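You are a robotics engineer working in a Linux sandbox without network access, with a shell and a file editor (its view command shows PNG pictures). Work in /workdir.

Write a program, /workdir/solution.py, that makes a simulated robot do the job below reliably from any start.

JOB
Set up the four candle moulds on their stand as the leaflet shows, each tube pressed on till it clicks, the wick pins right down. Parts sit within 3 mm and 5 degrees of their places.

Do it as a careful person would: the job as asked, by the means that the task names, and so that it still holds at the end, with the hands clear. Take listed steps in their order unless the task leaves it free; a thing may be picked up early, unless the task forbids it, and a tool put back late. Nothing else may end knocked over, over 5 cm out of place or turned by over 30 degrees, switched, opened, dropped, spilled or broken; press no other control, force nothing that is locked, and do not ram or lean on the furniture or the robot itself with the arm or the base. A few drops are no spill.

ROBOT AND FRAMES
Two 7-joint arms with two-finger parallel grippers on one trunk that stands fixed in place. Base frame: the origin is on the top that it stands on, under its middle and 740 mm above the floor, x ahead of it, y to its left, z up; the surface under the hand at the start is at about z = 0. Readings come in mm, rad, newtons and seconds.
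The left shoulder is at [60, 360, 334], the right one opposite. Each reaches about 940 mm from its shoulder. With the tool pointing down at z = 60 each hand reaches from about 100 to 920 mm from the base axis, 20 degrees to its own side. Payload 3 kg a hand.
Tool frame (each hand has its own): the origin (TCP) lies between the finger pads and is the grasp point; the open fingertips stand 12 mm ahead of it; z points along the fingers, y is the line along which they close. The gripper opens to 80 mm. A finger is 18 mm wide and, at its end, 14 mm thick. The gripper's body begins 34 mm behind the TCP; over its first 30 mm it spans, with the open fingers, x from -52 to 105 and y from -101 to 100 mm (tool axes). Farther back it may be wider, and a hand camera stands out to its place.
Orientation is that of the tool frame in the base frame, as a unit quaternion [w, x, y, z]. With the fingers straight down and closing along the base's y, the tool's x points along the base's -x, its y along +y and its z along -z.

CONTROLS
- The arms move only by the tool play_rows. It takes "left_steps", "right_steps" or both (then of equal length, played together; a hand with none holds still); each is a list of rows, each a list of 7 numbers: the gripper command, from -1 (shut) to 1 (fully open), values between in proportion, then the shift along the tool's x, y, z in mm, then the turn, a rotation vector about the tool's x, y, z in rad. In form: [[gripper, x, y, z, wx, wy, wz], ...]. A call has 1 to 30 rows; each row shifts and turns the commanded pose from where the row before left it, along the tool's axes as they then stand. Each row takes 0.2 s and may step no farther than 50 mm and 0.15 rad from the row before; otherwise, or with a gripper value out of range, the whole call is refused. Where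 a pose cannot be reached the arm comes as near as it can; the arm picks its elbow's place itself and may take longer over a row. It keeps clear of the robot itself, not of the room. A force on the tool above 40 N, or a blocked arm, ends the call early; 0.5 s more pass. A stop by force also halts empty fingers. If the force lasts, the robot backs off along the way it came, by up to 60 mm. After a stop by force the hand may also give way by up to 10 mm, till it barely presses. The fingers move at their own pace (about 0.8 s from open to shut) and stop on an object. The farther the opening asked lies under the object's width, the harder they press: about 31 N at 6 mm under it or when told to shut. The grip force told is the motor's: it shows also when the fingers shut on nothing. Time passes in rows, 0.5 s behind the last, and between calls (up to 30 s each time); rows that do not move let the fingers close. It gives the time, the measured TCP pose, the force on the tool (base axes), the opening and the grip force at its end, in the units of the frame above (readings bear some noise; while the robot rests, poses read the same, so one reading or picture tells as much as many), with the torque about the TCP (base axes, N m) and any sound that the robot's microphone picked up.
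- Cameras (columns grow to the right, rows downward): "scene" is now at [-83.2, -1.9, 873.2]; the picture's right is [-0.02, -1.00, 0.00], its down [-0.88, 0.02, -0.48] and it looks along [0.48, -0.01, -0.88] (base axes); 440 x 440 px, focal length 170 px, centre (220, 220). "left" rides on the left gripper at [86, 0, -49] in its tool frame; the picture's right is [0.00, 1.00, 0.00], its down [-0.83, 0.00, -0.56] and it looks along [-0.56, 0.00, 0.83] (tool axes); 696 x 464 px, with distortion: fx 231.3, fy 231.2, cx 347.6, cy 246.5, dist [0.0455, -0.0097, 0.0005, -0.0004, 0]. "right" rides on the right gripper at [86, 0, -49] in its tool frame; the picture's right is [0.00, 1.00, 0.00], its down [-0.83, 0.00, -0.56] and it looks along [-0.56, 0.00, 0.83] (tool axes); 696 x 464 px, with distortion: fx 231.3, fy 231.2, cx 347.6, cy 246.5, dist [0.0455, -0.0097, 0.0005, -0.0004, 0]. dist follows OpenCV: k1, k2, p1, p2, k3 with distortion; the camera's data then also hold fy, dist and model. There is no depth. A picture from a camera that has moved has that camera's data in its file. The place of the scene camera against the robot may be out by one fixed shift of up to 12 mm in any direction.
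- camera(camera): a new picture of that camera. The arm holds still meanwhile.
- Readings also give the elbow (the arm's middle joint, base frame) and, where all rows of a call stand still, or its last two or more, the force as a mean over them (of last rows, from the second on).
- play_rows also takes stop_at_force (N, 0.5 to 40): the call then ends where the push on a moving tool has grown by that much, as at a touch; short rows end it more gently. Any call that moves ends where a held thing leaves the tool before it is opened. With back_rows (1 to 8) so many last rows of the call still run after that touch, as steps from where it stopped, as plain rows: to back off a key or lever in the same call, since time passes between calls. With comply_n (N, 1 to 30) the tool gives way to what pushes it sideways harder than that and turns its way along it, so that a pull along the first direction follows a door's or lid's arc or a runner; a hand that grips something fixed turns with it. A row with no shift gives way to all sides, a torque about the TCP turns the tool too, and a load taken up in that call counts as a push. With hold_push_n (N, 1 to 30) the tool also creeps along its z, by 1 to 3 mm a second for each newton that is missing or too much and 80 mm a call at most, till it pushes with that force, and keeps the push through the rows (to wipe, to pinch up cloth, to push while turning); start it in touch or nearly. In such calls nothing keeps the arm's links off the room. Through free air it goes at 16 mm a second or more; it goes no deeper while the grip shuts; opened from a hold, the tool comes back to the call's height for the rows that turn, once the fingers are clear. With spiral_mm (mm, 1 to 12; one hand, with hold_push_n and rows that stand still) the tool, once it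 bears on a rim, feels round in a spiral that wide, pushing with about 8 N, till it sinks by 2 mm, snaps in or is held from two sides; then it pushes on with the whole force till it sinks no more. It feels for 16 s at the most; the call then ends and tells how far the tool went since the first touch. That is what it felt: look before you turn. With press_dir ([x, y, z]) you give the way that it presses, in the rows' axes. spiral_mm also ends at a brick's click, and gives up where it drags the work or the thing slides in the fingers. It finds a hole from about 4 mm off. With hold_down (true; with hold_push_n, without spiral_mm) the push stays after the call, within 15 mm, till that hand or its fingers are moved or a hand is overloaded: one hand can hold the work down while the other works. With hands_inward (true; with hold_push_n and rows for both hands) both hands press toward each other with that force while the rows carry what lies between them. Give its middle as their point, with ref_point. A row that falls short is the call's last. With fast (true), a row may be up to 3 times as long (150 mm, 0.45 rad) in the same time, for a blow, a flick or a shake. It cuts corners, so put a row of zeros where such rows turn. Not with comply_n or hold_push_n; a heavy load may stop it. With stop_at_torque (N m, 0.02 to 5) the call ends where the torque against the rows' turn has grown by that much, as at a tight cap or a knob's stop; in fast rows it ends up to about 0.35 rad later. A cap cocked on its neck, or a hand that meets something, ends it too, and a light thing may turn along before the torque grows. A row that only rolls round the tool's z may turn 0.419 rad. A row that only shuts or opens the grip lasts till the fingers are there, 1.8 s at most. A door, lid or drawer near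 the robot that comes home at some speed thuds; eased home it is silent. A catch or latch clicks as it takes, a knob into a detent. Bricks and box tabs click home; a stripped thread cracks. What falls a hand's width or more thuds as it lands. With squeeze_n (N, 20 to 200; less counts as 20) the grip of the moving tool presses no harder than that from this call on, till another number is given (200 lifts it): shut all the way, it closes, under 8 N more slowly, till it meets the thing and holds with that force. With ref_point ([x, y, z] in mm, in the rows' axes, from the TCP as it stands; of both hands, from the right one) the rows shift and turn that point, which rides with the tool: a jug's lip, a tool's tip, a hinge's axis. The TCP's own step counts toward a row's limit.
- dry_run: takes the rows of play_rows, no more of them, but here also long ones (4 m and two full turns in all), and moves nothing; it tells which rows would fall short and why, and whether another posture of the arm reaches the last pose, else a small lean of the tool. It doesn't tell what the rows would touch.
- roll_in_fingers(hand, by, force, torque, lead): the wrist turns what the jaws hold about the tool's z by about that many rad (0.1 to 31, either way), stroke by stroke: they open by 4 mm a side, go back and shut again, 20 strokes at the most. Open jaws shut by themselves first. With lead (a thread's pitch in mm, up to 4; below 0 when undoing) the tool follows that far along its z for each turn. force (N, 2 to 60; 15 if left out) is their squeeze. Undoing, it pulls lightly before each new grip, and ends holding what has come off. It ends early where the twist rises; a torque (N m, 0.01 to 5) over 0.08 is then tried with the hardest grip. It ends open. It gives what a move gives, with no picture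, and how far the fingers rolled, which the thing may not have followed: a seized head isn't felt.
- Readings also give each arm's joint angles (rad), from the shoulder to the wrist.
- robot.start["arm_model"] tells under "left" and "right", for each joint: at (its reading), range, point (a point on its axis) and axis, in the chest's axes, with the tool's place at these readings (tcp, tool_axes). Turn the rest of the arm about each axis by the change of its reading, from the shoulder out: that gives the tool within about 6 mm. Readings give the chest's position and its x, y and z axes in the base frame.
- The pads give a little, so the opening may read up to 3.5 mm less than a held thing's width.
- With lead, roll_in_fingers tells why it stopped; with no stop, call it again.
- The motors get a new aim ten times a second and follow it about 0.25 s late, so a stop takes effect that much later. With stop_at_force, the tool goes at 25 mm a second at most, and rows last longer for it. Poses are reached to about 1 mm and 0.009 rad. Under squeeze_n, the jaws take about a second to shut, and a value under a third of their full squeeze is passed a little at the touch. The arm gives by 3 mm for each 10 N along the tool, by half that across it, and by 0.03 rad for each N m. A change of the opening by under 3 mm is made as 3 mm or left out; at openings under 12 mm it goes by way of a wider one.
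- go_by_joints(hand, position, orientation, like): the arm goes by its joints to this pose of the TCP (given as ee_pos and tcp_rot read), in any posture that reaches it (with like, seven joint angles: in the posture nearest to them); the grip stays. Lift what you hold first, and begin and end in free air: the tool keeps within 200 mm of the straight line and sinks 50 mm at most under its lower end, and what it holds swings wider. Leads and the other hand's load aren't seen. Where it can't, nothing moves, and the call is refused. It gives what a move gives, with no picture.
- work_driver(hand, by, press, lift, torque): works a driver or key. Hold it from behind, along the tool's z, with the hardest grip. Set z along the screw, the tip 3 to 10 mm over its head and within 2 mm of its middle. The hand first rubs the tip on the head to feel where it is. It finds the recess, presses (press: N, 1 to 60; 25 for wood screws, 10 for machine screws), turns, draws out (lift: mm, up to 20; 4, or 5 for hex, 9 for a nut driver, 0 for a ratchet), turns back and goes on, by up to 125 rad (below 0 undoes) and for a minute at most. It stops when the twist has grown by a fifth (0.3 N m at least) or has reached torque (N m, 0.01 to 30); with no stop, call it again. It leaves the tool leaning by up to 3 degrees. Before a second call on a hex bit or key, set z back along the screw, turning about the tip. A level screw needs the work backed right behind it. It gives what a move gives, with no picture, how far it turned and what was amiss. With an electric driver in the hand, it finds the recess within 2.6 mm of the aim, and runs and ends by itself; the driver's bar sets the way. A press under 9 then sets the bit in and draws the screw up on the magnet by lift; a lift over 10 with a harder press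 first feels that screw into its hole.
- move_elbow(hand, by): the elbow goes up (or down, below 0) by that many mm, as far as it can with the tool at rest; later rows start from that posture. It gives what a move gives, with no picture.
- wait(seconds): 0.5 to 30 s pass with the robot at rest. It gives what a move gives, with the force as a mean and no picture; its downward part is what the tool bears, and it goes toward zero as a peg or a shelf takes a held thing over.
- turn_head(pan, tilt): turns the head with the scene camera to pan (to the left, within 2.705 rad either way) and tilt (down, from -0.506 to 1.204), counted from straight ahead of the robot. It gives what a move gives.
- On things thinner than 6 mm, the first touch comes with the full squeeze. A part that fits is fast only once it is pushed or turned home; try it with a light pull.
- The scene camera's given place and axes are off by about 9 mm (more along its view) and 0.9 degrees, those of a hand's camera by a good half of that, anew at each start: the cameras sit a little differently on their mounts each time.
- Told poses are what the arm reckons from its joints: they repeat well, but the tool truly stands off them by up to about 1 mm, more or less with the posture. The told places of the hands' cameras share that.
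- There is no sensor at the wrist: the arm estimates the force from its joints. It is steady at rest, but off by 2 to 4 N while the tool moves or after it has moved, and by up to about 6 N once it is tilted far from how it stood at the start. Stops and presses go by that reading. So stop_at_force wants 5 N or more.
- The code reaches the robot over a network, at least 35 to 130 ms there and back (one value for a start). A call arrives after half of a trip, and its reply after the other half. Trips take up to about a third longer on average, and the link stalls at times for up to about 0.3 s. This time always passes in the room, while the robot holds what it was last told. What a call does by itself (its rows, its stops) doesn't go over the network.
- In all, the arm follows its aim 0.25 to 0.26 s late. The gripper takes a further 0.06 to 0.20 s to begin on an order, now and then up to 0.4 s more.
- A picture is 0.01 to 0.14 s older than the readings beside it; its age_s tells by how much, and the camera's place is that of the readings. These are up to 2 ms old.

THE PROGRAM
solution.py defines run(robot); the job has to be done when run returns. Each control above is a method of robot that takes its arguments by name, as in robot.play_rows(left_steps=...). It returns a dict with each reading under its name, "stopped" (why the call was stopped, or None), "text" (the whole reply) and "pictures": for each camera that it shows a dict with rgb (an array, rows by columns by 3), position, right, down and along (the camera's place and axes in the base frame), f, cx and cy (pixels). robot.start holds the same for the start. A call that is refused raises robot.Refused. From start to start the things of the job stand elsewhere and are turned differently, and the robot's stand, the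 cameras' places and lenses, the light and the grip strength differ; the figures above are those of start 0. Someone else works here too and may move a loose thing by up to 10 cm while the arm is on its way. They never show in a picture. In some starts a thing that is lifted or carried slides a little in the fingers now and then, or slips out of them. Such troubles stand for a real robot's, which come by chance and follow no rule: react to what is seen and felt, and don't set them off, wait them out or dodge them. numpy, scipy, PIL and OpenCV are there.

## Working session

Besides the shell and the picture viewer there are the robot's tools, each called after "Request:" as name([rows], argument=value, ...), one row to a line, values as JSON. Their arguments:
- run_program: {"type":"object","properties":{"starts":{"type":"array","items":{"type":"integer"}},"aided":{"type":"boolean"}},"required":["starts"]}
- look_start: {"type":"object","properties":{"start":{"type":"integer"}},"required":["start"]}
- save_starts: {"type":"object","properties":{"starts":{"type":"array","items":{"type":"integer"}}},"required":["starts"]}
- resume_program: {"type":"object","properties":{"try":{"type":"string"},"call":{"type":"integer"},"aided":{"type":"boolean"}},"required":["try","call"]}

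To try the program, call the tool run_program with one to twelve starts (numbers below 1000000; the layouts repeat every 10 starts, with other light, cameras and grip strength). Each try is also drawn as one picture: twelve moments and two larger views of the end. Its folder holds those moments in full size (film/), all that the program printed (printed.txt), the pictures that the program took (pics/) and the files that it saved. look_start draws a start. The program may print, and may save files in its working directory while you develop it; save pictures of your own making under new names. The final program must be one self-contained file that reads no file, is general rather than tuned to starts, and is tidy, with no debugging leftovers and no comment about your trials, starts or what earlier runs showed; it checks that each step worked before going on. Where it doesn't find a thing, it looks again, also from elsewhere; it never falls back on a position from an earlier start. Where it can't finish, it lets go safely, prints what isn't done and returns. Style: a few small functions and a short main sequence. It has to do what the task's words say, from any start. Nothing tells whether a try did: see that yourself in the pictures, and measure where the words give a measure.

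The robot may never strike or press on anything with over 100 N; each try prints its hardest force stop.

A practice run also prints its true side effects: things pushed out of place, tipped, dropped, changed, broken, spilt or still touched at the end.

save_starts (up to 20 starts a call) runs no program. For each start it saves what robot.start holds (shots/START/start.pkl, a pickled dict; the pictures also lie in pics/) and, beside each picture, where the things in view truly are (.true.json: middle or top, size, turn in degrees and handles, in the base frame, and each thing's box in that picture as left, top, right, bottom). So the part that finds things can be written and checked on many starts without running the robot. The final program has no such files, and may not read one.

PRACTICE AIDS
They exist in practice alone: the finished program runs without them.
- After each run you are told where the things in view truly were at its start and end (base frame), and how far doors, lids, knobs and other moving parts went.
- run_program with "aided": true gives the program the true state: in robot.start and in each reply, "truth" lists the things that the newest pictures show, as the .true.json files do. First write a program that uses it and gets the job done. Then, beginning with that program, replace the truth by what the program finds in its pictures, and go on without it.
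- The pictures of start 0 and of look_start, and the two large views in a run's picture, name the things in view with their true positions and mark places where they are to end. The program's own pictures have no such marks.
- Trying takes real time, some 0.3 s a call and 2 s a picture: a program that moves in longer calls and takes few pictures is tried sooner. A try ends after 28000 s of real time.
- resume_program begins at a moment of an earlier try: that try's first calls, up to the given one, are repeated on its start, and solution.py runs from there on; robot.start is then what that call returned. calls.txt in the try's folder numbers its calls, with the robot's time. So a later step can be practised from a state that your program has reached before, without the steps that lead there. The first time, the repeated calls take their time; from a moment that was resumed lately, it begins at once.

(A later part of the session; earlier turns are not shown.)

```bash
cd /workdir; ls; cat mk.sh; wc -l src/*.py; cat src/a_poses.py src/b_things.py src/c_sight.py
```

```text
__pycache__
dev
mk.sh
pics
runs
shots
solution.py
src
src_old0
src_old1
src_old2
src_old3
src_old4
start0
v
#!/bin/sh
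# mk.sh [extra files]: builds solution.py
cd /workdir; cat src/*.py "$@" > solution.py; python -m py_compile solution.py; wc -l solution.py
   69 src/a_poses.py
  169 src/b_things.py
  174 src/c_sight.py
   57 src/d_room.py
  130 src/e_arm.py
  199 src/f_bench.py
  132 src/g_plan.py
  219 src/h_moves.py
   77 src/z_main.py
 1226 total
"""Sets up the four candle moulds on their stand: feet, tubes, wick bar, wick pins.

Lengths are in mm and angles in degrees. A pose is a 4 x 4 matrix in the base frame.
"""
import copy
import itertools
from collections import Counter, namedtuple
from contextlib import suppress

import cv2
import numpy as np
from numpy.linalg import inv
from scipy.optimize import least_squares
from scipy.spatial import KDTree
from scipy.spatial.transform import Rotation


class NotDone(Exception):
    """A step that did not work."""


# ---------------------------------------------------------------- poses

def frame(position=(0, 0, 0), turn=(0, 0, 0)):
    pose = np.eye(4)
    pose[:3, :3] = cv2.Rodrigues(np.radians(np.asarray(turn, float)))[0]
    pose[:3, 3] = position
    return pose


def level(x=0, y=0, z=0, yaw=0):
    return frame((x, y, z), (0, 0, yaw))


def downward(lean=0):
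    """Fingers down, the hand leaning toward its camera's side by that angle."""
    return frame(turn=(0, 180 - lean, 0))


def raised(pose, by):
    return level(z=by) @ pose


def at_height(pose, z):
    return raised(pose, z - pose[2, 3])


def moved(pose, points):
    return points @ pose[:3, :3].T + pose[:3, 3]


def yaw_of(pose):
    return np.degrees(np.arctan2(-pose[0, 1], pose[1, 1]))


def flat(pose, z=0):
    return level(*pose[:2, 3], z, yaw_of(pose))


def between(start, end):
    """Shift and turn that lead from one pose to another, in the axes of the first."""
    step = inv(start) @ end
    return np.r_[step[:3, 3], Rotation.from_matrix(step[:3, :3]).as_rotvec(degrees=True)]


def length(vectors):
    return np.linalg.norm(vectors, axis=-1)


# ---------------------------------------------------------------- the parts of the set

# Per mould: colour, place along the stand, and the turn after which it looks the same.
MOULDS = {"round": ("red", -108, 15), "square": ("yellow", -36, 90),
          "hexagonal": ("green", 36, 60), "oval": ("purple", 108, 180)}
FOOTPRINTS = {"round": (0, 0, 25), "square": (22, 22, 0), "hexagonal": (3.5, 0, 23), "oval": (8, 0, 20)}
POSTS, BLOCK_HOLES = (-162, 162), (-60, -20, 20, 60)
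# Per kind of part: the fingertips' height on it, its seat's height, and how deep it goes into its guide.
TIPS = {"foot": 7, "tube": 59, "bar": 3, "pin": 126, "shaft": 2, "band": 10}
SEATS = {"foot": 11, "tube": 27, "bar": 122, "pin": 13}
DEPTHS = {"foot": 4.6, "tube": 10, "bar": 18, "pin": 123}
# An edge shows while the cosine between its outward normal and the way to the camera is in such a range.
NEAR, FAR, GRAZING, ALL = (0.12, 1), (-1, 0.05), (-0.09, 0.09), (-1, 1)


def ellipse(a, b, count=36):
    """A contour: rows of a point and its outward normal."""
    t = (np.arange(count) + 0.5) * 2 * np.pi / count
    normals = np.c_[b * np.cos(t), a * np.sin(t)]
    return np.c_[a * np.cos(t), b * np.sin(t), normals / length(normals)[:, None]]


def polygon(corners, spacing):
    rows = []
    for a, b in zip(corners, np.roll(corners, -1, axis=0)):
        count = max(5, int(length(b - a) / spacing))
        normal = np.array([b[1] - a[1], a[0] - b[0]]) / length(b - a)
        rows += [[*(a + (b - a) * (k + 1) / (count + 1)), *normal] for k in range(count)]
    return np.array(rows)


def rectangle(a, b, spacing=8):
    return polygon(np.array([[a, -b], [a, b], [-a, b], [-a, -b]], float), spacing)


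def mould(shape, grow=0, spacing=4):
    """The contour of a mould's foot, grown all round."""
    if shape == "square":
        return rectangle(22 + grow, 22 + grow, spacing)
    if shape == "hexagonal":
        t = np.radians(np.arange(0, 360, 60))
        return polygon((23 + grow) / np.cos(np.pi / 6) * np.c_[np.cos(t), np.sin(t)], spacing)
    a, b = (25, 25) if shape == "round" else (28, 20)
    return ellipse(a + grow, b + grow)


def edge(contour, z, side=ALL, bright=0, x=0):
    """Rows of point, normal, side that shows, and whether the inside (1) or outside (-1) is brighter."""
    points = np.insert(contour[:, :2] + (x, 0), 2, z, axis=1)
    return np.c_[points, np.insert(contour[:, 2:], 2, 0, axis=1), np.tile((*side, bright), (len(contour), 1))]


def slab(contour, bottom, top):
    """The outline of an upright prism."""
    return [edge(contour, bottom, NEAR), edge(contour, top, FAR)]


class Thing:
    """What a thing looks like and the room it takes, with its origin in the middle of its underside.

    Its colour ends at its outline; its edges are the outline and its other lines.
    Its solids are upright prisms with rounded corners: x, y, half length, half width, radius, top.
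    It stands on the table or rides with a carrier: the stand, the pin block or an arm.
    """

    def __init__(self, name, colour, turn, outline, lines, solids, slot=0):
        self.name, self.kind, self.colour, self.turn = name, name.split()[-1], colour, turn
        self.outline, self.edges = np.vstack(outline), np.vstack(outline + lines)
        self.outline[:, 8] = 1
        self.solids = np.array(solids, float)
        self.seat = level(slot, 0, SEATS.get(self.kind, 0))
        self.carrier = self.place = self.fallen = None
        self.source = None      # itself as it stood when it was last picked up
        self.done = False

    @property
    def pose(self):
        if self.carrier is None:
            return self.place
        return None if self.carrier.pose is None else self.carrier.pose @ self.place

    @property
    def points(self):
        return moved(self.pose, self.edges[:, :3])

    def put(self, pose, carrier=None):
        self.carrier, self.place = carrier, inv(carrier.pose) @ pose if carrier else pose


class Fallen(Thing):
    """The looks of a part that has fallen over, with the part's pose in it and the yaw of a second hand's grasp."""

    def __init__(self, part, lie, cross, name, *looks):
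        super().__init__(name, part.colour, *looks)
        self.part, self.lie, self.cross = part, lie, cross


def make_stand():
    rims = [edge(mould(shape, grow), z, ALL, bright, x) for shape, (_, x, _) in MOULDS.items()
            for grow, z, bright in ((4.6, 15.6, 1), (0.65, 14.5, -1))]
    posts = [(x, 0, 0, 0, radius, z) for x in POSTS for radius, z in ((7, 122), (4, 140))]
    return Thing("stand", "blue", 360, slab(rectangle(180, 48), 0, 10), rims, [(0, 0, 180, 48, 0, 10)] + posts)


def make_foot(shape):
    colour, slot, turn = MOULDS[shape]
    outline = [edge(mould(shape, -0.2), 0.8, NEAR), edge(mould(shape), 16, (-0.3, 0.12)),
               edge(mould(shape, -5.6), 25.8, (-1, -0.45))]
    lines = [edge(mould(shape, 0.1), 16.2, NEAR), edge(mould(shape, -7.7), 26, (-0.3, 1))]
    foot = Thing(f"{shape} foot", colour, turn, outline, lines, [(0, 0, *FOOTPRINTS[shape], 26)], slot)
    underside = [edge(mould(shape), 25.6, NEAR), edge(ellipse(2.3, 2.3, 8), 26)]
    foot.fallen = Fallen(foot, frame((0, 0, 26), (180, 0, 0)), 60 if turn == 60 else 90, f"overturned {foot.name}",
                         turn, slab(mould(shape), 10, 25.4), underside, foot.solids)
    return foot


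def make_tube(shape):
    colour, slot, turn = MOULDS[shape]
    outline = [edge(mould(shape, -0.8), 0, NEAR), edge(mould(shape, -0.8) * (1, 1, -1, -1), 12, (-1, -0.12))]
    lines = [edge(mould(shape, -1.1), 80, ALL, 1), edge(mould(shape, -4.1), 80, ALL, -1)]
    tube = Thing(f"{shape} tube", colour, turn, outline, lines, [(0, 0, *FOOTPRINTS[shape], 80)], slot)
    tube.fallen = lay_down(tube, shape)
    return tube


def lay_down(tube, shape):
    """The looks of a tube on its side: along x, with its coloured band over the origin."""
    section, normals = mould(shape, -1, spacing=0.5)[:, :2], ellipse(1, 1)[:, :2]
    half_width, axis = section.max(axis=0)
    upper = [(y, z + axis) for y, z, _, up in mould(shape, -0.8) if up > 0.45]
    outermost = section[np.argmax(normals @ section.T, axis=1)] + (0, axis)
    rings = [np.array([(x, *point, np.sign(x), 0, 0, *ALL, 0) for point in upper]) for x in (-6, 6, 74)]
    walls = [np.array([(x, *point, 0, *normal, *GRAZING, 1) for point, normal in zip(outermost, normals)])
             for x in range(0, 71, 5)]
    return Fallen(tube, frame((-6, 0, axis), (0, 90, 0)) @ level(yaw=90), 90, f"fallen {tube.name}'s band", 360,
                  rings[:2] + walls[:1], rings[2:] + walls[2:], [(34, 0, 40, half_width, 0, 2 * axis)])


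def make_bar():
    bores = [(x, 2.3) for _, x, _ in MOULDS.values()] + [(x, 4.4) for x in POSTS]
    holes = [edge(ellipse(radius + wider, radius + wider, 12), z, x=x)
             for x, radius in bores for wider, z in ((0, 12.1), (2.2, 13.8))]
    return Thing("wick bar", "wood", 180, slab(rectangle(175.7, 12.9), 0, 13.1), holes, [(0, 0, 176, 13, 0, 14)])


def make_pin(shape):
    sides = np.array([[0, 2, 0, 1], [0, -2, 0, -1]])
    shaft = [edge(ellipse(2, 2, 16) * (0.35, 0.7, 1, 1), 0, (0.3, 1))] + [edge(sides, z) for z in range(4, 120, 6)]
    head = [edge(ellipse(radius, radius), z, side, -1)
            for radius, z, side in ((8, 123.3, NEAR), (7.7, 139, (-0.3, 0.12)), (6, 140.7, (-1, -0.3)))]
    pin = Thing(f"{shape} mould's pin", "black", 180, head, shaft, [(0, 0, 0, 0, 8, 141)], MOULDS[shape][1])
    lying = [edge(rectangle(9, 8, 3), 8)] + [edge(sides, 8 + x / 21, x=x) for x in range(-128, -12, 6)]
    pin.fallen = Fallen(pin, frame((-132, 0, 2), (0, 87.4, 0)), 180, "fallen pin's shaft", 360, lying, [],
                        [(-62, 0, 70, 8, 0, 16)])
    return pin


def make_block():
    top = rectangle(80, 25)
    return Thing("pin block", "wood", 180, slab(top, 0, 50), [edge(top, 50, NEAR)], [(0, 0, 80, 25, 0, 50)])


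def make_leaflet():
    board, slope = edge(rectangle(210, 149, 20), 0), frame((0, -22.5, 135.5), (60, 0, 0))
    board[:, :3], board[:, 3:6] = moved(slope, board[:, :3]), board[:, 3:6] @ slope[:3, :3].T
    steps = [(0, (y + 100) / 2, 212, (100 - y) / 2, 0, 200 + 1.74 * y) for y in range(-100, 50, 15)]
    return Thing("leaflet", "white", 360, [board], [], steps)


# ---------------------------------------------------------------- seeing

# Hue, its tolerance, and the saturations at which a colour begins to count and counts in full.
COLOURS = {"red": (37, 13, 0.10, 0.25), "yellow": (79, 9, 0.10, 0.28), "green": (145, 28, 0.06, 0.16),
           "blue": (242, 20, 0.05, 0.13), "purple": (312, 25, 0.05, 0.14), "wood": (72, 20, 0.18, 0.28)}
TABLE = np.mgrid[60:640:4, -520:560:4].transpose(1, 2, 0).astype(float)


class Picture:
    """A hand camera's picture, rid of distortion, with what the hand hides masked out."""

    def __init__(self, shot, mount):
        axes = np.array([shot["right"], shot["down"], shot["along"]]).T
        self.told = frame(shot["position"], Rotation.from_matrix(axes).as_rotvec(degrees=True))
        self.pose = self.told @ mount
        self.lens = np.array([[shot["f"], 0, shot["cx"]], [0, shot.get("fy", shot["f"]), shot["cy"]], [0, 0, 1]])
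        dist = np.array(shot.get("dist", [0] * 5), float)
        rgb = cv2.GaussianBlur(cv2.undistort(np.float32(shot["rgb"]), self.lens, dist), (0, 0), 0.55)
        self.lab = cv2.cvtColor(rgb / 255, cv2.COLOR_RGB2Lab)

        self.clear = np.uint8(cv2.undistort(np.ones(rgb.shape[:2]), self.lens, dist) > 0.99)
        self.clear[:5] = self.clear[-25:] = self.clear[:, :5] = self.clear[:, -5:] = 0

        red, green, blue = np.log(rgb + 10).transpose(2, 0, 1)
        chroma = (red - green) / np.sqrt(2) + 1j * (red + green - 2 * blue) / np.sqrt(6)
        grey = (abs(chroma - 0.05 - 0.05j) < 0.2) & (self.clear > 0)
        chroma -= np.percentile(chroma[grey].real, 35) + 1j * np.percentile(chroma[grey].imag, 35)
        self.colours = {"white": 2.5 * green, "black": 2.5 * (np.median(green[grey]) - green)}
        for name, (hue, tolerance, faint, full) in COLOURS.items():
            off = abs(np.angle(chroma * np.exp(-1j * np.radians(hue)), deg=True))
            share = np.clip(3 - 2.5 * off / tolerance, 0, 1) * np.clip((abs(chroma) - faint) / (full - faint), 0, 1)
            self.colours[name] = np.float32(share)

    def without(self, clouds):
        """The picture with all that is masked out which some things, given by their points, cover."""
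        rest = copy.copy(self)
        rest.clear = self.clear.copy()
        for points in clouds:
            ahead = points[(points - self.pose[:3, 3]) @ self.pose[:3, 2] > 15]
            if len(ahead):
                hull = cv2.convexHull(np.int32(self.project(ahead)))
                cv2.fillConvexPoly(rest.clear, hull, 0)
                cv2.polylines(rest.clear, [hull], True, 0, 7)
        return rest

    def project(self, points, camera=None):
        camera = self.pose if camera is None else camera
        rays = (points - camera[:3, 3]) @ (camera[:3, :3] @ self.lens.T)
        return rays[..., :2] / np.maximum(rays[..., 2:], 1e-3)

    def sample(self, image, points):
        """The image's values at these points, and whether the points are in view."""
        u, v = np.moveaxis(np.clip(self.project(points) + 0.5, 0, np.array(image.shape[::-1]) - 1).astype(int), -1, 0)
        return image[v, u], self.clear[v, u] > 0

    def facing(self, edges, pose):
        """Which of the edges lie on the side that shows."""
        sight = moved(inv(pose), self.pose[:3, 3]) - edges[:, :3]
        slant = np.sum(sight * edges[:, 3:6], axis=1) / length(sight)
        return (edges[:, 6] <= slant) & (slant <= edges[:, 7])

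    def showing(self, edges, pose):
        return edges[self.facing(edges, pose) & self.sample(self.clear, moved(pose, edges[:, :3]))[1]]

    def edges_near(self, edges, pose, reach, colour=None):
        """Model points, the edge (of one colour, or any) within reach of each in pixels, and the way across it."""
        edges = self.showing(edges, pose)
        if not len(edges):
            return np.zeros((0, 3)), np.zeros((0, 2)), np.zeros((0, 2))
        at = self.project(moved(pose, edges[:, :3]))
        along = self.project(moved(pose, edges[:, :3] + 0.1 * np.cross((0, 0, 1), edges[:, 3:6]))) - at
        along /= length(along)[:, None] + 1e-12
        across = along[:, ::-1] * (-1, 1)
        offsets = np.arange(-reach - 1, reach + 1.1, 0.5)
        lines = at[:, None] + offsets[:, None] * across[:, None]
        image = cv2.GaussianBlur(40 * self.colours[colour], (0, 0), 1.2) if colour else self.lab
        profile = sum(cv2.remap(image, np.float32(lines + k * along[:, None]), None, cv2.INTER_CUBIC)
                      for k in (-1, 0, 1)) / 3
        slope = np.atleast_3d(profile[:, 2:] - profile[:, :-2])
        strength = np.where(edges[:, 8:] != 0, -edges[:, 8:] * slope[..., 0], length(slope * (1, 1.5, 1.5)))
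        before, middle, after = strength[:, :-2], strength[:, 1:-1], strength[:, 2:]
        peaks = (middle >= before) & (middle > after) & (middle > (3 if colour else 1.2))
        best = np.argmax(peaks * middle * np.exp(-(offsets[2:-2] / reach) ** 2), axis=1)
        exact = offsets[2:-2] + 0.25 * (before - after) / np.minimum(before - 2 * middle + after, -1e-6)
        found = peaks.any(axis=1)
        offset = exact[np.arange(len(best)), best]
        return edges[found, :3], (at + offset[:, None] * across)[found], across[found]


def likeness(thing, pose, pictures, shifts=np.zeros((1, 3))):
    """From 0 to 1: how well the thing's colour ends where it would, at the pose plus each shift."""
    total, count = np.zeros((2, len(shifts)))
    for picture in pictures:
        outline = thing.outline[picture.facing(thing.outline, pose)]
        margin = outline[:, 3:6] * {"leaflet": 8, "shaft": 2}.get(thing.kind, 4)
        (inside, seen), (outside, seen_too) = (
            picture.sample(picture.colours[thing.colour], moved(pose, outline[:, :3] + out) + shifts[:, None])
            for out in (-margin, margin))
        contrast = abs(inside - outside) if thing.kind == "shaft" else inside - outside      # steel may gleam
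        total += np.sum(np.clip(contrast, 0, 1) * (seen & seen_too), axis=1)
        count += np.sum(seen & seen_too, axis=1)
    return total / np.maximum(count, 0.15 * len(thing.outline))


def best_near(thing, pose, pictures, span, turns):
    """The likeliest pose on a grid of shifts (up to span) and turns about this one."""
    shifts = np.mgrid[-span:span:11j, -span:span:11j, 0:1].reshape(3, -1).T
    best = -1, pose
    for turn in turns:
        turned = pose @ level(yaw=turn)
        scores = likeness(thing, turned, pictures, shifts) - 1e-4 * length(shifts) - 1e-4 * abs(turn)
        if scores.max() > best[0]:
            best = scores.max(), level(*shifts[scores.argmax()]) @ turned
    return best


def patches(colour, pictures, z, least, free=True):
    """Level poses of the patches of a colour on the free table, along their length, with their sizes."""
    points = np.insert(TABLE, 2, z, axis=2)
    values, seen = np.array([picture.sample(picture.colours[colour], points) for picture in pictures]).swapaxes(0, 1)
    share = cv2.GaussianBlur(np.sum(values * seen, axis=0) / np.maximum(seen.sum(axis=0), 1), (0, 0), 1.5)
    count, labels = cv2.connectedComponents(np.uint8((share > least) & free))
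    found = []
    for label in sorted(range(1, count), key=lambda k: -share[labels == k].sum()):
        (x, y), (a, b), yaw = cv2.minAreaRect(np.float32(TABLE[labels == label]))
        found.append((level(x, y, 0, yaw + 90 * (b > a)), max(a, b), min(a, b)))
    return found


def fit(edges, pose, pictures, slack, reaches, colour=None, pivot=np.eye(4), mount_slack=(0,) * 6):
    """Lays the edges on those of the pictures, which may also correct the cameras' places.

    The slack tells how far each coordinate of the pivot, a frame on the thing, may be off.
    Gives the pose and the share of the edge points in view that agree with it.
    """
    slack = np.r_[slack, mount_slack]
    free = np.flatnonzero(slack)

    def unpack(values):
        change = np.zeros(12)
        change[free] = values * slack[free]
        return pose @ pivot @ frame(change[:3], change[3:6]) @ inv(pivot), frame(change[6:9], change[9:])

    def gaps(values):
        place, mount = unpack(values)
        return np.concatenate([np.sum((picture.project(moved(place, points), camera @ mount) - at) * across, axis=1)
                               for picture, camera, (points, at, across) in zip(pictures, cameras, found)])

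    def misses(values, scale):
        gap = gaps(values)
        return np.r_[scale * np.sign(gap) * np.sqrt(np.log1p((gap / scale) ** 2)), values]

    cameras, values = [picture.pose for picture in pictures], np.zeros(len(free))
    for reach in reaches:
        found = [picture.edges_near(edges, unpack(values)[0], reach, colour) for picture in pictures]
        values = least_squares(misses, values, args=[max(0.4, reach / 5)], max_nfev=15).x
        for picture, camera in zip(pictures, cameras):
            picture.pose = camera @ unpack(values)[1]
    place = unpack(values)[0]
    in_view = sum(len(picture.showing(edges, place)) for picture in pictures)
    return place, np.sum(abs(gaps(values)) < 0.7) / max(in_view, 36)


def best(fits):
    return max(fits, key=lambda result: result[1])


def refine(thing, pose, pictures, slack, reach=6, **options):
    """Fits a thing roughly by its colour, then exactly by all its edges; a bar's holes are sought along it."""
    pose, _ = fit(thing.outline, pose, pictures, slack, (reach, reach / 2), thing.colour, **options)
    shifts = range(-8, 9, 2) if thing.kind == "bar" else (0,)
    return best(fit(thing.edges, pose @ level(x), pictures, slack, (3, 2, 2), **options) for x in shifts)
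```

```bash
cd /workdir; cat src/d_room.py src/e_arm.py src/f_bench.py
```

```text
# ---------------------------------------------------------------- room for the hand

# Solids as they stand: x, y, yaw, half length, half width, radius, top.
MAST_FOOT = np.array([(40, 0, 0, 40, 30, 0, 130)])
MAST_AND_WALLS = np.array([(0, 0, 0, 0, 0, 48, 2000), (900, 0, 0, 200, 900, 0, 2000), (0, 850, 0, 900, 200, 0, 2000)])
ARM_BASES = np.array([(60, y, 0, 0, 0, 82, 2000) for y in (-360, 360)])


def box(x, y, z):
    """Points all over the surface of a box."""
    axes = [np.linspace(low, high, int((high - low) / 9) + 2) for low, high in (x, y, z)]
    points = np.stack(np.meshgrid(*axes), -1).reshape(-1, 3)
    return points[np.isclose(points.T, np.transpose([x, y, z])[..., None]).any(axis=(0, 1))]


BODY = np.vstack([box((-21, 21), (-101, 101), (-70, -34)), box((-31, 31), (-101, 101), (-110, -70)),
                  box((-52, -21), (-17, 17), (-80, -44)), box((28, 80), (-6, 6), (-98, -68)),
                  box((72, 108), (-13, 13), (-82, -48)),
                  *[edge(ellipse(50, 50), z)[:, :3] for z in range(-270, -100, 15)]])


WRIST = 210          # from the grasp point back to the wrist
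JOINT = 88           # from there to the joint that bends the wrist
HOUSING = np.array([(x - JOINT, y, z) for x, z, *_ in ellipse(55, 55, 16) for y in range(-100, 101, 20)])


def fingers(opening):
    """Points of either finger, in the tool's frame."""
    inner = opening / 2
    finger = np.vstack([box((-9, 9), (inner, inner + 14), (-8, 12)), box((-10, 10), (inner, inner + 27), (-34, -20))])
    return finger, finger * (1, -1, 1)


def solids_at(thing, pose):
    return np.array([(*moved(pose, np.array([x, y, 0]))[:2], yaw_of(pose), a, b, radius, pose[2, 3] + top)
                     for x, y, a, b, radius, top in thing.solids])


def beside(points, solids):
    """The level distance of each point from each solid, below zero within it."""
    x, y, yaw, a, b, radius, _ = solids.T
    spot = (points[:, :1] - x + 1j * (points[:, 1:2] - y)) * np.exp(-1j * np.radians(yaw))
    along, across = abs(spot.real) - a, abs(spot.imag) - b
    return np.hypot(along.clip(0), across.clip(0)) + np.maximum(along, across).clip(None, 0) - radius


def clearance(points, solids):
    middle = points.mean(axis=0)
    solids = solids[beside(middle[None], solids)[0] < length(points[:, :2] - middle[:2]).max() + 30]
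    return np.maximum(beside(points, solids), 1.5 * (points[:, 2:] - solids[:, 6])).min(initial=30)


def rise_over(points, solids):
    """How far the points have to rise to pass over the solids."""
    return (solids[:, 6] + 15 - points[:, 2:])[beside(points, solids) < 12].max(initial=-np.inf)


# ---------------------------------------------------------------- arms

class Arm:
    """One arm with its gripper and hand camera."""

    def __init__(self, robot, hand):
        self.robot, self.hand, self.reading = robot, hand, robot.start
        self.side = 1 if hand == "left" else -1
        self.shoulder = np.array([60.0, 360.0 * self.side, 334.0])
        self.rest = level(410, 490 * self.side, 540) @ downward()
        self.upright = level(590, 330 * self.side, 300) @ downward()      # here the upper arm stands upright
        self.parked = KDTree(np.vstack([self.bulk(self.rest), moved(self.rest, np.vstack(fingers(80)))]))
        self.opening, self.clicked = 80, False
        self.mount = np.eye(4)      # how the camera sits off its told place

    def read(self, name):
        return self.reading[f"{self.hand}_{name}"]

    @property
    def pose(self):
        w, x, y, z = self.read("tcp_rot")
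        return frame(self.read("ee_pos"), Rotation.from_quat([x, y, z, w]).as_rotvec(degrees=True))

    def polar(self, pose):
        """Radius, bearing and height of the wrist, roll off the middle of its range, and lean."""
        x, y, z = pose[:3, 3] - WRIST * pose[:3, 2] - self.shoulder
        bearing, yaw = np.degrees(np.arctan2(y, x)), yaw_of(pose)
        roll = (yaw - bearing + 45 * self.side + 180) % 360 - 180
        return np.r_[np.hypot(x, y), bearing, z, roll, between(level(yaw=yaw) @ downward(), pose)[3:]]

    def from_polar(self, radius, bearing, z, roll, *lean):
        wrist = level(*self.shoulder, bearing) @ level(radius, 0, z, roll - 45 * self.side)
        return wrist @ downward() @ frame(turn=lean) @ level(z=WRIST)

    def wrist(self, pose):
        """The wrist's frame at a pose of the tool: z along the tool, x away from the shoulder."""
        wrist = pose @ level(z=-WRIST)
        x, y, _ = (wrist[:3, 3] - self.shoulder) * (1, 1, 0) @ wrist[:3, :3]
        return wrist @ level(yaw=np.degrees(np.arctan2(y, x)))

    def bulk(self, pose):
        """Points all over the hand and the wrist's housing, but for the fingers."""
        return np.vstack([moved(pose, BODY), moved(self.wrist(pose), HOUSING)])

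    def ease(self, pose):
        """The least margin to the limits of reach and of wrist roll, to the mast, the arms' bases and the walls."""
        radius, _, _, roll = self.polar(pose)[:4]
        wrist, joint = moved(self.wrist(pose), np.array([(0, 0, 0), (-JOINT, 0, 0)]))
        span = length(joint - self.shoulder)
        mast = length(np.linspace(self.shoulder, wrist)[:, :2]).min()
        other = length(wrist[:2] - self.shoulder[:2] * (1, -1))
        base = beside(pose[None, :, 3], ARM_BASES).min()
        return min(span - 215, 706 - span, radius - 200, 2 * (160 - abs(roll)), 3 * (mast - 115),
                   other - 200, base - 40, 570 - abs(wrist[1]), 630 - wrist[0])

    def arc(self, start, goal, parts):
        a, b = self.polar(start), self.polar(goal)
        return [self.from_polar(*(a + (b - a) * t)) for t in np.linspace(0, 1, parts + 1)]

    def rows(self, poses):
        steps = [between(a, b) for a, b in zip(poses, poses[1:])]
        return [[self.opening / 40 - 1, *s[:3].tolist(), *np.radians(s[3:]).tolist()] for s in steps]

    def play(self, rows, **options):
        """Plays rows; tells whether they ran without a stop."""
        for first in range(0, len(rows), 30):
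            self.reading = self.robot.play_rows(**{f"{self.hand}_steps": rows[first:first + 30]}, **options)
            self.clicked |= "snap" in str(self.reading.get("heard"))
            if "left the tool" in str(self.reading["stopped"]):
                raise NotDone(f"a part slipped out of the {self.hand} hand")
            if self.reading["stopped"]:
                return False
        return True

    def stay(self, **options):
        return self.play(self.rows([np.eye(4)] * 2), **options)

    def move(self, goal, step=45, **options):
        probe = np.array(self.rows(self.arc(self.pose, goal, 12)))
        parts = 12 * max(length(probe[:, 1:4]).max() / step, length(probe[:, 4:]).max() / 0.14)
        return self.play(self.rows(self.arc(self.pose, goal, int(parts) + 1)), **options)

    def go(self, goal, **options):
        if not self.move(goal, **options) or length(between(self.pose, goal)) > 8:
            raise NotDone(f"the {self.hand} hand did not get where it should")

    def sweep(self, goal):
        """A long move through free air, in legs between which the elbow is kept up and so off the wall."""
        change = abs(self.polar(goal) - self.polar(self.pose))
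        for pose in self.arc(self.pose, goal, int(max(change / (200, 25, 300, 70, 25, 25, 25))) + 1)[1:]:
            upright = level(*self.shoulder, self.polar(self.pose)[1])
            if abs(moved(inv(upright), self.read("elbow"))[1]) > 70:
                self.reading = self.robot.move_elbow(hand=self.hand, by=200)
            self.go(pose)

    def twisted(self):
        """Whether the upper arm is rolled half round, which forces the elbow out toward the wall."""
        return abs(self.read("joint angles")[2]) > np.pi / 2

    def swing(self, goal, joints):
        """Goes by the joints, into the posture nearest to these angles."""
        x, y, z, w = Rotation.from_matrix(goal[:3, :3]).as_quat().tolist()
        with suppress(self.robot.Refused):
            self.reading = self.robot.go_by_joints(hand=self.hand, position=goal[:3, 3].tolist(),
                                                   orientation=[w, x, y, z], like=joints)

    def grip(self, opening):
        self.opening = float(np.clip(opening, 0, 80))
        self.stay()
        return self.read("width")

    def holding(self):
        self.reading = self.robot.wait(seconds=1)
        return self.opening == 0 and self.read("width") > 1

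    def snap(self):
        picture = Picture(self.robot.camera(camera=self.hand)["pictures"][self.hand], self.mount)
        return picture.without(moved(self.pose, finger) for finger in fingers(self.read("width")))

    def reaches(self, waypoints, margin, side):
        """Whether the arm can follow a path that is shifted by a margin backward and to one side."""
        poses = [self.pose]
        for goal in waypoints:
            poses += self.arc(poses[-1], level(-margin, margin * side) @ goal, 4)[1:]
        try:
            return "fall short" not in self.robot.dry_run(**{f"{self.hand}_steps": self.rows(poses)})["text"]
        except self.robot.Refused:
            return False


# ---------------------------------------------------------------- what is where

SURE, CERTAIN = 0.45, 0.6      # the matches from which a thing counts as seen, and as seen beyond doubt
ON_TABLE, NEAR_TABLE = (3, 3, 0, 0, 0, 5), (3, 3, 1, 0, 0, 5)
# Where the left hand looks from: x, y, z, yaw. The right hand's places mirror them.
VIEWS = [(380, 30, 340, 60), (250, 40, 340, 0), (360, 40, 340, -180), (310, 40, 220, -135), (290, 0, 220, -20)]
SIDE_VIEWS = [(400, 300, 300, 45), (480, 330, 300, -90), (400, 330, 300, -180)]


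def calibrate(stand, pose, pictures):
    """Fits the stand, from a rough pose, together with how the camera sits on its mount; gives the agreement too."""
    pictures = [copy.copy(picture) for picture in pictures]
    pose, _ = fit(stand.outline, pose, pictures, (10, 10, 0, 0, 0, 3), (16, 8, 4), stand.colour,
                  mount_slack=(10, 10, 10, 1, 1, 1))
    pose, agreement = fit(stand.edges, pose, pictures, ON_TABLE, (5, 5, 3, 2, 2), mount_slack=(5, 5, 5, 0.5, 0.5, 0.5))
    return (pose, inv(pictures[0].told) @ pictures[0].pose), agreement


def find_stand(stand, shots):
    """Finds the stand in the pictures of both arms, which calibrates their cameras; tells whether it did."""
    for plate, *_ in patches(stand.colour, sum(shots.values(), []), 8, 0.2)[:2]:
        fits = [best(calibrate(stand, plate @ level(yaw=turn), pictures) for turn in (0, 180))
                for pictures in shots.values()]
        if min(agreement for _, agreement in fits) > CERTAIN:
            for arm, ((pose, arm.mount), _) in zip(shots, fits):
                stand.put(pose)
                for picture in shots[arm]:
                    picture.pose = picture.told @ arm.mount
            return True
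    return False


def register(picture, stand):
    """The picture with its place corrected by the stand, if that shows well in it."""
    exact = copy.copy(picture)
    _, agreement = fit(stand.edges, stand.pose, [exact], (0,) * 6, (3, 2), mount_slack=(1, 1, 1, 0.3, 0.3, 0.3))
    return exact if agreement > SURE else picture


def match(thing, pose, pictures):
    """How well a thing shows near a level pose, and its exact pose there."""
    if thing.kind == "leaflet":
        return likeness(thing, pose, pictures)[0], pose
    if thing.kind in ("shaft", "band"):
        exact, score = fit(thing.edges, pose, pictures, ON_TABLE, (3, 3, 2, 2))
    else:
        exact, score = refine(thing, pose, pictures, NEAR_TABLE)
    if thing.kind != "tube":
        score = (score + likeness(thing, exact, pictures)[0]) / 2
    return score, flat(exact, pose[2, 3])


def seeds(thing, pictures, solids):
    """Where a thing may be on the table: poses, each with the span and the turns to try about it."""
    if thing.kind == "leaflet":
        return [(level(x, y, 0, -90), 50, range(-40, 41, 5)) for x in (500, 600, 700) for y in range(-300, 301, 100)]
    free = beside(TABLE.reshape(-1, 2), solids).min(axis=1).reshape(TABLE.shape[:2]) > 6
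    if thing.kind == "shaft":
        heads = [pose for pose, size, _ in patches(thing.colour, pictures, 8, 0.6, free) if size < 60]
        return [(pose, 6, range(yaw, yaw + 60, 3)) for pose in heads[:6] for yaw in range(0, 360, 60)]
    z, least = {"tube": (6, 0.08), "band": (32, 0.08)}.get(thing.kind, (thing.solids[0, 5] / 2, 0.4))
    poses = [pose for pose, *_ in patches(thing.colour, pictures, z, least, free)[:6]]
    if thing.kind in ("foot", "tube", "band"):
        turns = range(0, min(thing.turn, 180), 10)
        return [(pose @ level(yaw=end), 25, turns) for pose in poses for end in range(0, thing.turn, 180)]
    ahead = np.array([1, 0, 0]) if thing.pose is None else thing.pose[:3, 0]
    return [(pose @ level(yaw=180 * (pose[:3, 0] @ ahead < 0)), 25, range(-9, 10, 3)) for pose in poses]


def search(thing, pictures, solids):
    """The best match for a thing anywhere on the table between some solids, and its pose."""
    found = [(0, None)]
    for pose, span, turns in seeds(thing, pictures, solids):
        _, pose = best_near(thing, pose, pictures, span, turns)
        score, pose = best_near(thing, pose, pictures, 5, range(-4, 5))
        if score > 0.05 and beside(pose[None, :, 3], solids).min() > 0:
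            found.append(match(thing, pose, pictures))
    return max(found, key=lambda result: result[0])


def in_view(thing, pictures, share=0.3):
    return any(picture.sample(picture.clear, thing.points)[1].mean() > share for picture in pictures)


class Bench:
    """The arms, and the things on the table as last seen."""

    def __init__(self, robot):
        self.arms = [Arm(robot, "left"), Arm(robot, "right")]
        self.stand, self.bar, self.block, self.leaflet = make_stand(), make_bar(), make_block(), make_leaflet()
        self.feet = [make_foot(shape) for shape in MOULDS]
        self.tubes = [make_tube(shape) for shape in MOULDS]
        self.pins = [make_pin(shape) for shape in MOULDS]
        self.parts = [self.bar, *self.feet, *self.tubes, *self.pins]
        self.things = [self.stand, self.leaflet, self.block, *self.parts]
        for pin, x in zip(self.pins, BLOCK_HOLES):
            pin.carrier, pin.place = self.block, level(x, 0, 6)
        self.failures = Counter()

    def known(self):
        """The things whose poses are known, each as it looks now."""
        return [look for thing in self.things for look in (thing, thing.fallen) if look and look.pose is not None]

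    def missing(self):
        known = self.known()
        return [thing for thing in self.things if thing not in known and thing.fallen not in known]

    def solids(self, but=None):
        others = [thing for thing in self.known() if not but or but not in (thing, thing.carrier)]
        return np.vstack([MAST_FOOT, *(solids_at(thing, thing.pose) for thing in others)])

    def other(self, arm):
        return self.arms[arm is self.arms[0]]

    def load(self, arm):
        return next((thing for thing in self.known() if thing.carrier is arm), None)

    def route(self, arm, start, goal, least, load=None, held=None, bounds=()):
        """The two corners of a path up from a pose and across to over a goal, high enough to clear everything."""
        points = np.vstack([*fingers(80)] + ([moved(held, load.edges[:, :3])] if load else []))
        solids = np.vstack([self.solids(but=load), *bounds])
        z = max(pose[2, 3] + rise_over(np.vstack([arm.bulk(pose), moved(pose, points)]), solids)
                for pose in arm.arc(at_height(start, 300), at_height(goal, 300), 24))
        return [at_height(start, max(z, start[2, 3])), at_height(goal, max(z, least))]

    def travel(self, arm, goal, least):
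        load = self.load(arm)
        for corner in self.route(arm, arm.pose, goal, least, load, load and load.place):
            arm.sweep(corner)

    def park(self, arm):
        """Takes an arm out of the other's way, drawing it in first if it is stretched toward the wall."""
        radius, bearing, *others = arm.polar(arm.pose)
        if radius > 580 and abs(bearing) < 55:
            self.travel(arm, arm.from_polar(560, bearing, *others), least=arm.pose[2, 3])
        if length(between(arm.pose, arm.rest)) > 10:
            self.travel(arm, arm.rest, least=arm.rest[2, 3])

    def straighten(self, arm):
        """Rolls a twisted upper arm back, where it stands upright and the tool can stay in place."""
        if arm.twisted():
            self.travel(arm, arm.upright, least=arm.upright[2, 3])
            arm.swing(arm.pose, [0, 0, 0, *arm.read("joint angles")[3:]])

    def look_round(self, arm, views):
        pictures = []
        for x, y, z, yaw in views:
            arm.go(at_height(arm.pose, max(z, arm.pose[2, 3])))
            with suppress(NotDone):      # as near as the arm gets will do
                arm.sweep(level(x, y * arm.side, z, yaw * arm.side) @ downward())
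            pictures.append(arm.snap())
        self.park(arm)
        return pictures

    def survey(self):
        """Looks over the whole table with both hands, and again from the sides if anything is missing."""
        shots = {arm: [] for arm in self.arms}
        for views in (VIEWS, SIDE_VIEWS):
            for arm in self.arms:
                shots[arm] += self.look_round(arm, views)
            if self.stand.pose is None and not find_stand(self.stand, shots):
                continue
            pictures = [register(picture, self.stand) for picture in sum(shots.values(), [])]
            self.follow(pictures)
            for thing in self.missing():
                if not thing.carrier:
                    self.find(thing, pictures)
            if not self.missing():
                return
        raise NotDone(f"the {self.missing()[0].name} was not found")

    def find(self, thing, pictures):
        """Finds a thing on the table; one that was in hand may also lie fallen, or be back in a hole."""
        looks = [thing, thing.fallen] if thing.source and thing.fallen else [thing]
        found = [(*search(look, pictures, self.solids()), None, look) for look in looks if look.kind != "pin"]
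        if thing.source:
            homes = (self.stand.pose @ thing.seat, self.stand), (thing.source.pose, thing.source.carrier)
            found += [(match(thing, pose, pictures)[0], pose, carrier, thing) for pose, carrier in homes if carrier]
        score, pose, carrier, look = max(found, key=lambda result: result[0])
        if score > SURE - 0.1 * (look.kind == "shaft"):
            look.put(pose, carrier)

    def follow(self, pictures):
        """Follows the things on the table that have moved, by one picture only a short way; gives those seen."""
        sure, far = (CERTAIN, 130) if len(pictures) == 1 else (SURE, np.inf)
        seen = []
        for thing in self.known():
            if thing.carrier or thing.kind == "leaflet" or not in_view(thing, pictures):
                continue
            score, _ = match(thing, thing.pose, pictures)
            if score < SURE:
                better, pose = search(thing, pictures, self.solids(but=thing))
                if better < max(sure, score + 0.25) or length(between(thing.pose, pose)[:3]) > far:
                    continue
                thing.put(pose)
            seen.append(thing)
        return seen
```

```bash
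cd /workdir; cat src/g_plan.py src/z_main.py
```

```text
# ---------------------------------------------------------------- choosing a grasp

PLAY = 14            # how much wider than a part the fingers open
LEANS = (-45, -30, -20, -10, 0, 10, 20, 30, 45)
# A grasp with the part's poses at its start and its end, and whether that end is only a stop on the way.
Way = namedtuple("Way", "cost grasp start goal aside")


class Grasp:
    """One arm's hold on a part: the tool's pose on it, the part's width there, and what speaks against it."""

    def __init__(self, arm, part, yaw=0, shift=0, lean=0, play=PLAY):
        tip = moved(downward(lean), fingers(0)[0])[:, 2].min()
        self.key = self.arm, self.part, self.yaw, self.shift, self.lean = arm, part, yaw, shift, lean
        self.tool = level(yaw=yaw) @ level(shift, 0, TIPS[part.kind] - tip) @ downward(lean)
        askew = min(turn % min(part.turn, 90) for turn in (yaw, -yaw))
        points = moved(inv(flat(self.tool)), part.edges[:, :3])
        self.width = np.ptp(points[abs(points[:, 0]) < 30, 1]) + askew / 8      # with the corners
        self.opening = self.width + play
        self.cost = (0.3 * abs(lean) + 75 * (shift / abs(part.edges[:, 0]).max()) ** 2
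                     + askew + min(abs(yaw), 10) + 5 * (PLAY - play))

    def postures(self, pose, solids, turn):
        """The best few of the part's like poses in which the hand has room: cost, wrist roll and pose."""
        found = []
        for like in (pose @ level(yaw=yaw) for yaw in range(0, 360, turn or self.part.turn)):
            tool = like @ self.tool
            ease = min(self.arm.ease(at_height(tool, z)) for z in (tool[2, 3], 125, 300))
            if ease > 0:
                bulk = self.arm.bulk(tool)
                room = min(clearance(bulk, np.vstack([solids, solids_at(self.part, like)])), bulk[:, 2].min())
                gap = clearance(moved(tool, np.vstack(fingers(self.opening))), solids)
                if room > 4 and gap > 2:
                    found.append((120 / room + 50 / gap + 200 / (ease + 10), self.arm.polar(tool)[3], like))
        return sorted(found, key=lambda posture: posture[0])[:4]


def grasps(arms, part, rough=False):
    """Rough grasps, askew on a part, off its middle or with little play, will do to lay it aside."""
    yaws = (0, 180) if part.turn == 360 else (0,)
    plays = (PLAY, PLAY / 2) if rough and part.kind in ("bar", "band") else (PLAY,)
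    shifts = {"bar": range(-160, 161, 20), "shaft": (-40, -55, -70), "band": range(4, 65, 12)}.get(part.kind, (0,))
    if rough and part.kind in ("foot", "tube"):
        yaws, shifts = [yaw for yaw in range(-75, 91, 15) if -part.turn < 2 * yaw <= part.turn], (0, -6, 6)
    return [Grasp(arm, part, yaw, -shift if yaw == 180 else shift, lean, play)
            for arm, yaw, shift, lean, play in itertools.product(arms, yaws, shifts, LEANS, plays)]


def holds(candidates, pose, solids, turn=None):
    return {grasp: postures for grasp in candidates if (postures := grasp.postures(pose, solids, turn))}


def ways(takes, goal, solids, aside=False):
    """The ways from some holds to a goal in one grasp, the best first."""
    found = [Way(grasp.cost + take + give + 0.02 * abs(new_roll - roll), grasp, start, end, aside)
             for grasp, gives in holds(takes, goal, solids).items()
             for (take, roll, start), (give, new_roll, end) in itertools.product(takes[grasp], gives)]
    return sorted(found, key=lambda way: way.cost)


def look_height(part):
    return 200 + TIPS[part.kind] / 2


def first_possible(bench, candidates, margin):
    """The best way whose path is clear and, by some margin, within its arm's reach."""
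    tried = Counter()
    for way in sorted(candidates, key=lambda way: way.cost + 15 * bench.failures[way.grasp.key]):
        arm, part, tool = way.grasp.arm, way.grasp.part, way.grasp.tool
        tried[way.grasp, way.start.tobytes()] += 1
        if tried[way.grasp, way.start.tobytes()] > 2 or len(tried) > 80:
            continue
        take, give = way.start @ tool, way.goal @ tool
        over_goal = give[2, 3] + DEPTHS.get(part.kind, 0) + 20
        path = [*bench.route(arm, arm.pose, take, look_height(part), bounds=MAST_AND_WALLS), take,
                *bench.route(arm, take, give, over_goal, part, inv(tool), MAST_AND_WALLS), give, at_height(give, 300)]
        passing = np.vstack([arm.bulk(pose) for pose in (*path, at_height(take, 300))])
        if max(pose[2, 3] for pose in path) > 600 or bench.other(arm).parked.query(passing)[0].min() < 20:
            continue
        bench.park(bench.other(arm))
        if all(arm.reaches(path, margin, side) for side in (-1, 1)):
            return way
    return None


def detours(bench, part, takes, solids, onward):
    """Ways from some holds to the nearest free spots from which there are ways onward."""
    spots = [level(x, y, 0, yaw) for x in range(120, 441, 40) for y in range(-440, 441, 40)
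             for yaw in range(0, part.turn, 45)]
    found = []
    for spot in sorted(spots, key=lambda spot: length(spot[:2, 3] - part.pose[:2, 3])):
        if takes and len(found) < 15 and beside(moved(spot, part.edges[:, :3]), solids).min() > 20:
            further = onward(spot)[:3]
            there = further and ways(takes, spot, solids, aside=True)
            if there:
                then = first_possible(bench, further, 8)
                found.append([way._replace(cost=way.cost + then.cost) for way in there if then])
    return sum(found, [])


def plan(bench, part, coming=(), held=None):
    """A way to a part's seat, or aside if that is hard, given that some parts are to be set before it."""
    def to_seat(spot):
        return [way._replace(start=way.goal, goal=way.start) for way in ways(finals, spot, later)]

    solids = np.vstack([bench.solids(but=part), MAST_AND_WALLS, ARM_BASES])
    later = np.vstack([solids, *(solids_at(other, bench.stand.pose @ other.seat) for other in coming)])
    in_hand = held and {held: [(0, 0, part.pose)]}
    takes = in_hand or holds(grasps(bench.arms, part), part.pose, later, turn=15 if part.kind == "pin" else None)
    direct = ways(takes, bench.stand.pose @ part.seat, later) if not held or part.kind == "pin" else []
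    way = first_possible(bench, [way for way in direct if way.cost < 50], 8)
    if not way and part.kind != "pin":
        takes = in_hand or holds(grasps(bench.arms, part, rough=True), part.pose, solids)
        finals = holds(grasps(bench.arms, part), bench.stand.pose @ part.seat, later)
        direct += detours(bench, part, takes, solids, to_seat)
    return way or first_possible(bench, direct, 8) or first_possible(bench, direct, 0)


def plan_pick_up(bench, fallen):
    """A way on which one hand takes a fallen part up to pass it to the other, or else to where it can."""
    def upward(pose):
        return sorted((Way(grasp.cost + cost, grasp, start, grasp.arm.rest @ inv(grasp.tool), False)
                       for grasp, postures in holds(steep, pose, solids).items() for cost, _, start in postures),
                      key=lambda way: way.cost)

    solids = np.vstack([bench.solids(but=fallen), MAST_AND_WALLS, ARM_BASES])
    rough = grasps(bench.arms, fallen, rough=True)
    steep = [grasp for grasp in rough if abs(grasp.yaw) <= 15 and -30 <= grasp.lean <= 20 and grasp.shift < 20]
    return (first_possible(bench, upward(fallen.pose), 0)
            or first_possible(bench, detours(bench, fallen, holds(rough, fallen.pose, solids), solids, upward), 0))


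# ---------------------------------------------------------------- the job

def choose(bench, parts, coming):
    """A way for the first of the parts that has one."""
    for part in parts:
        way = plan(bench, part, coming) if part.pose is not None else plan_pick_up(bench, part.fallen)
        if way:
            return way
    return None


def carry_out(bench, way):
    if take(bench, way):
        if isinstance(way.grasp.part, Fallen) and not way.aside:
            grasp = hand_over(bench, way.grasp)
            way = plan(bench, grasp.part, held=grasp)
            if not way:
                raise NotDone(f"there is no way on for the {grasp.part.name}")
        deliver(bench, way)


def work(bench, parts, coming=()):
    """Moves the parts to their seats, in any order; if others are coming first, only out of their way."""
    for _ in range(3 * len(parts) + 3):
        left = [part for part in parts if not part.done]
        if not left:
            return
        for arm in bench.arms:
            bench.straighten(arm)
        way = choose(bench, left, coming)
        if coming and not (way and way.aside):
            return
        if not way:
            raise NotDone(f"there is no way to move the {left[0].name}")
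        try:
            carry_out(bench, way)
        except NotDone:
            bench.failures[way.grasp.key] += 1
            raise
    raise NotDone(f"the {left[0].name} does not get to its seat")


def withdraw(bench):
    for arm in bench.arms:
        let_go(bench, arm)
    for arm in bench.arms:
        try:
            bench.park(arm)
        except NotDone:
            arm.swing(arm.upright, arm.read("joint angles"))
    for arm in bench.arms:
        bench.straighten(arm)
        bench.park(arm)


def set_up(bench):
    withdraw(bench)
    bench.survey()
    work(bench, bench.feet)
    work(bench, [bench.bar], coming=bench.tubes)
    work(bench, bench.tubes)
    work(bench, [bench.bar])
    work(bench, bench.pins)


def run(robot):
    bench = Bench(robot)
    for _ in range(8):
        try:
            set_up(bench)
            break
        except (NotDone, robot.Refused) as trouble:
            print(f"Trouble: {trouble}.")
    with suppress(NotDone, robot.Refused):
        withdraw(bench)
    left = [part.name for part in bench.parts if not part.done]
    print(f"Not set up: {', '.join(left)}." if left else "All four moulds are set up.")
```

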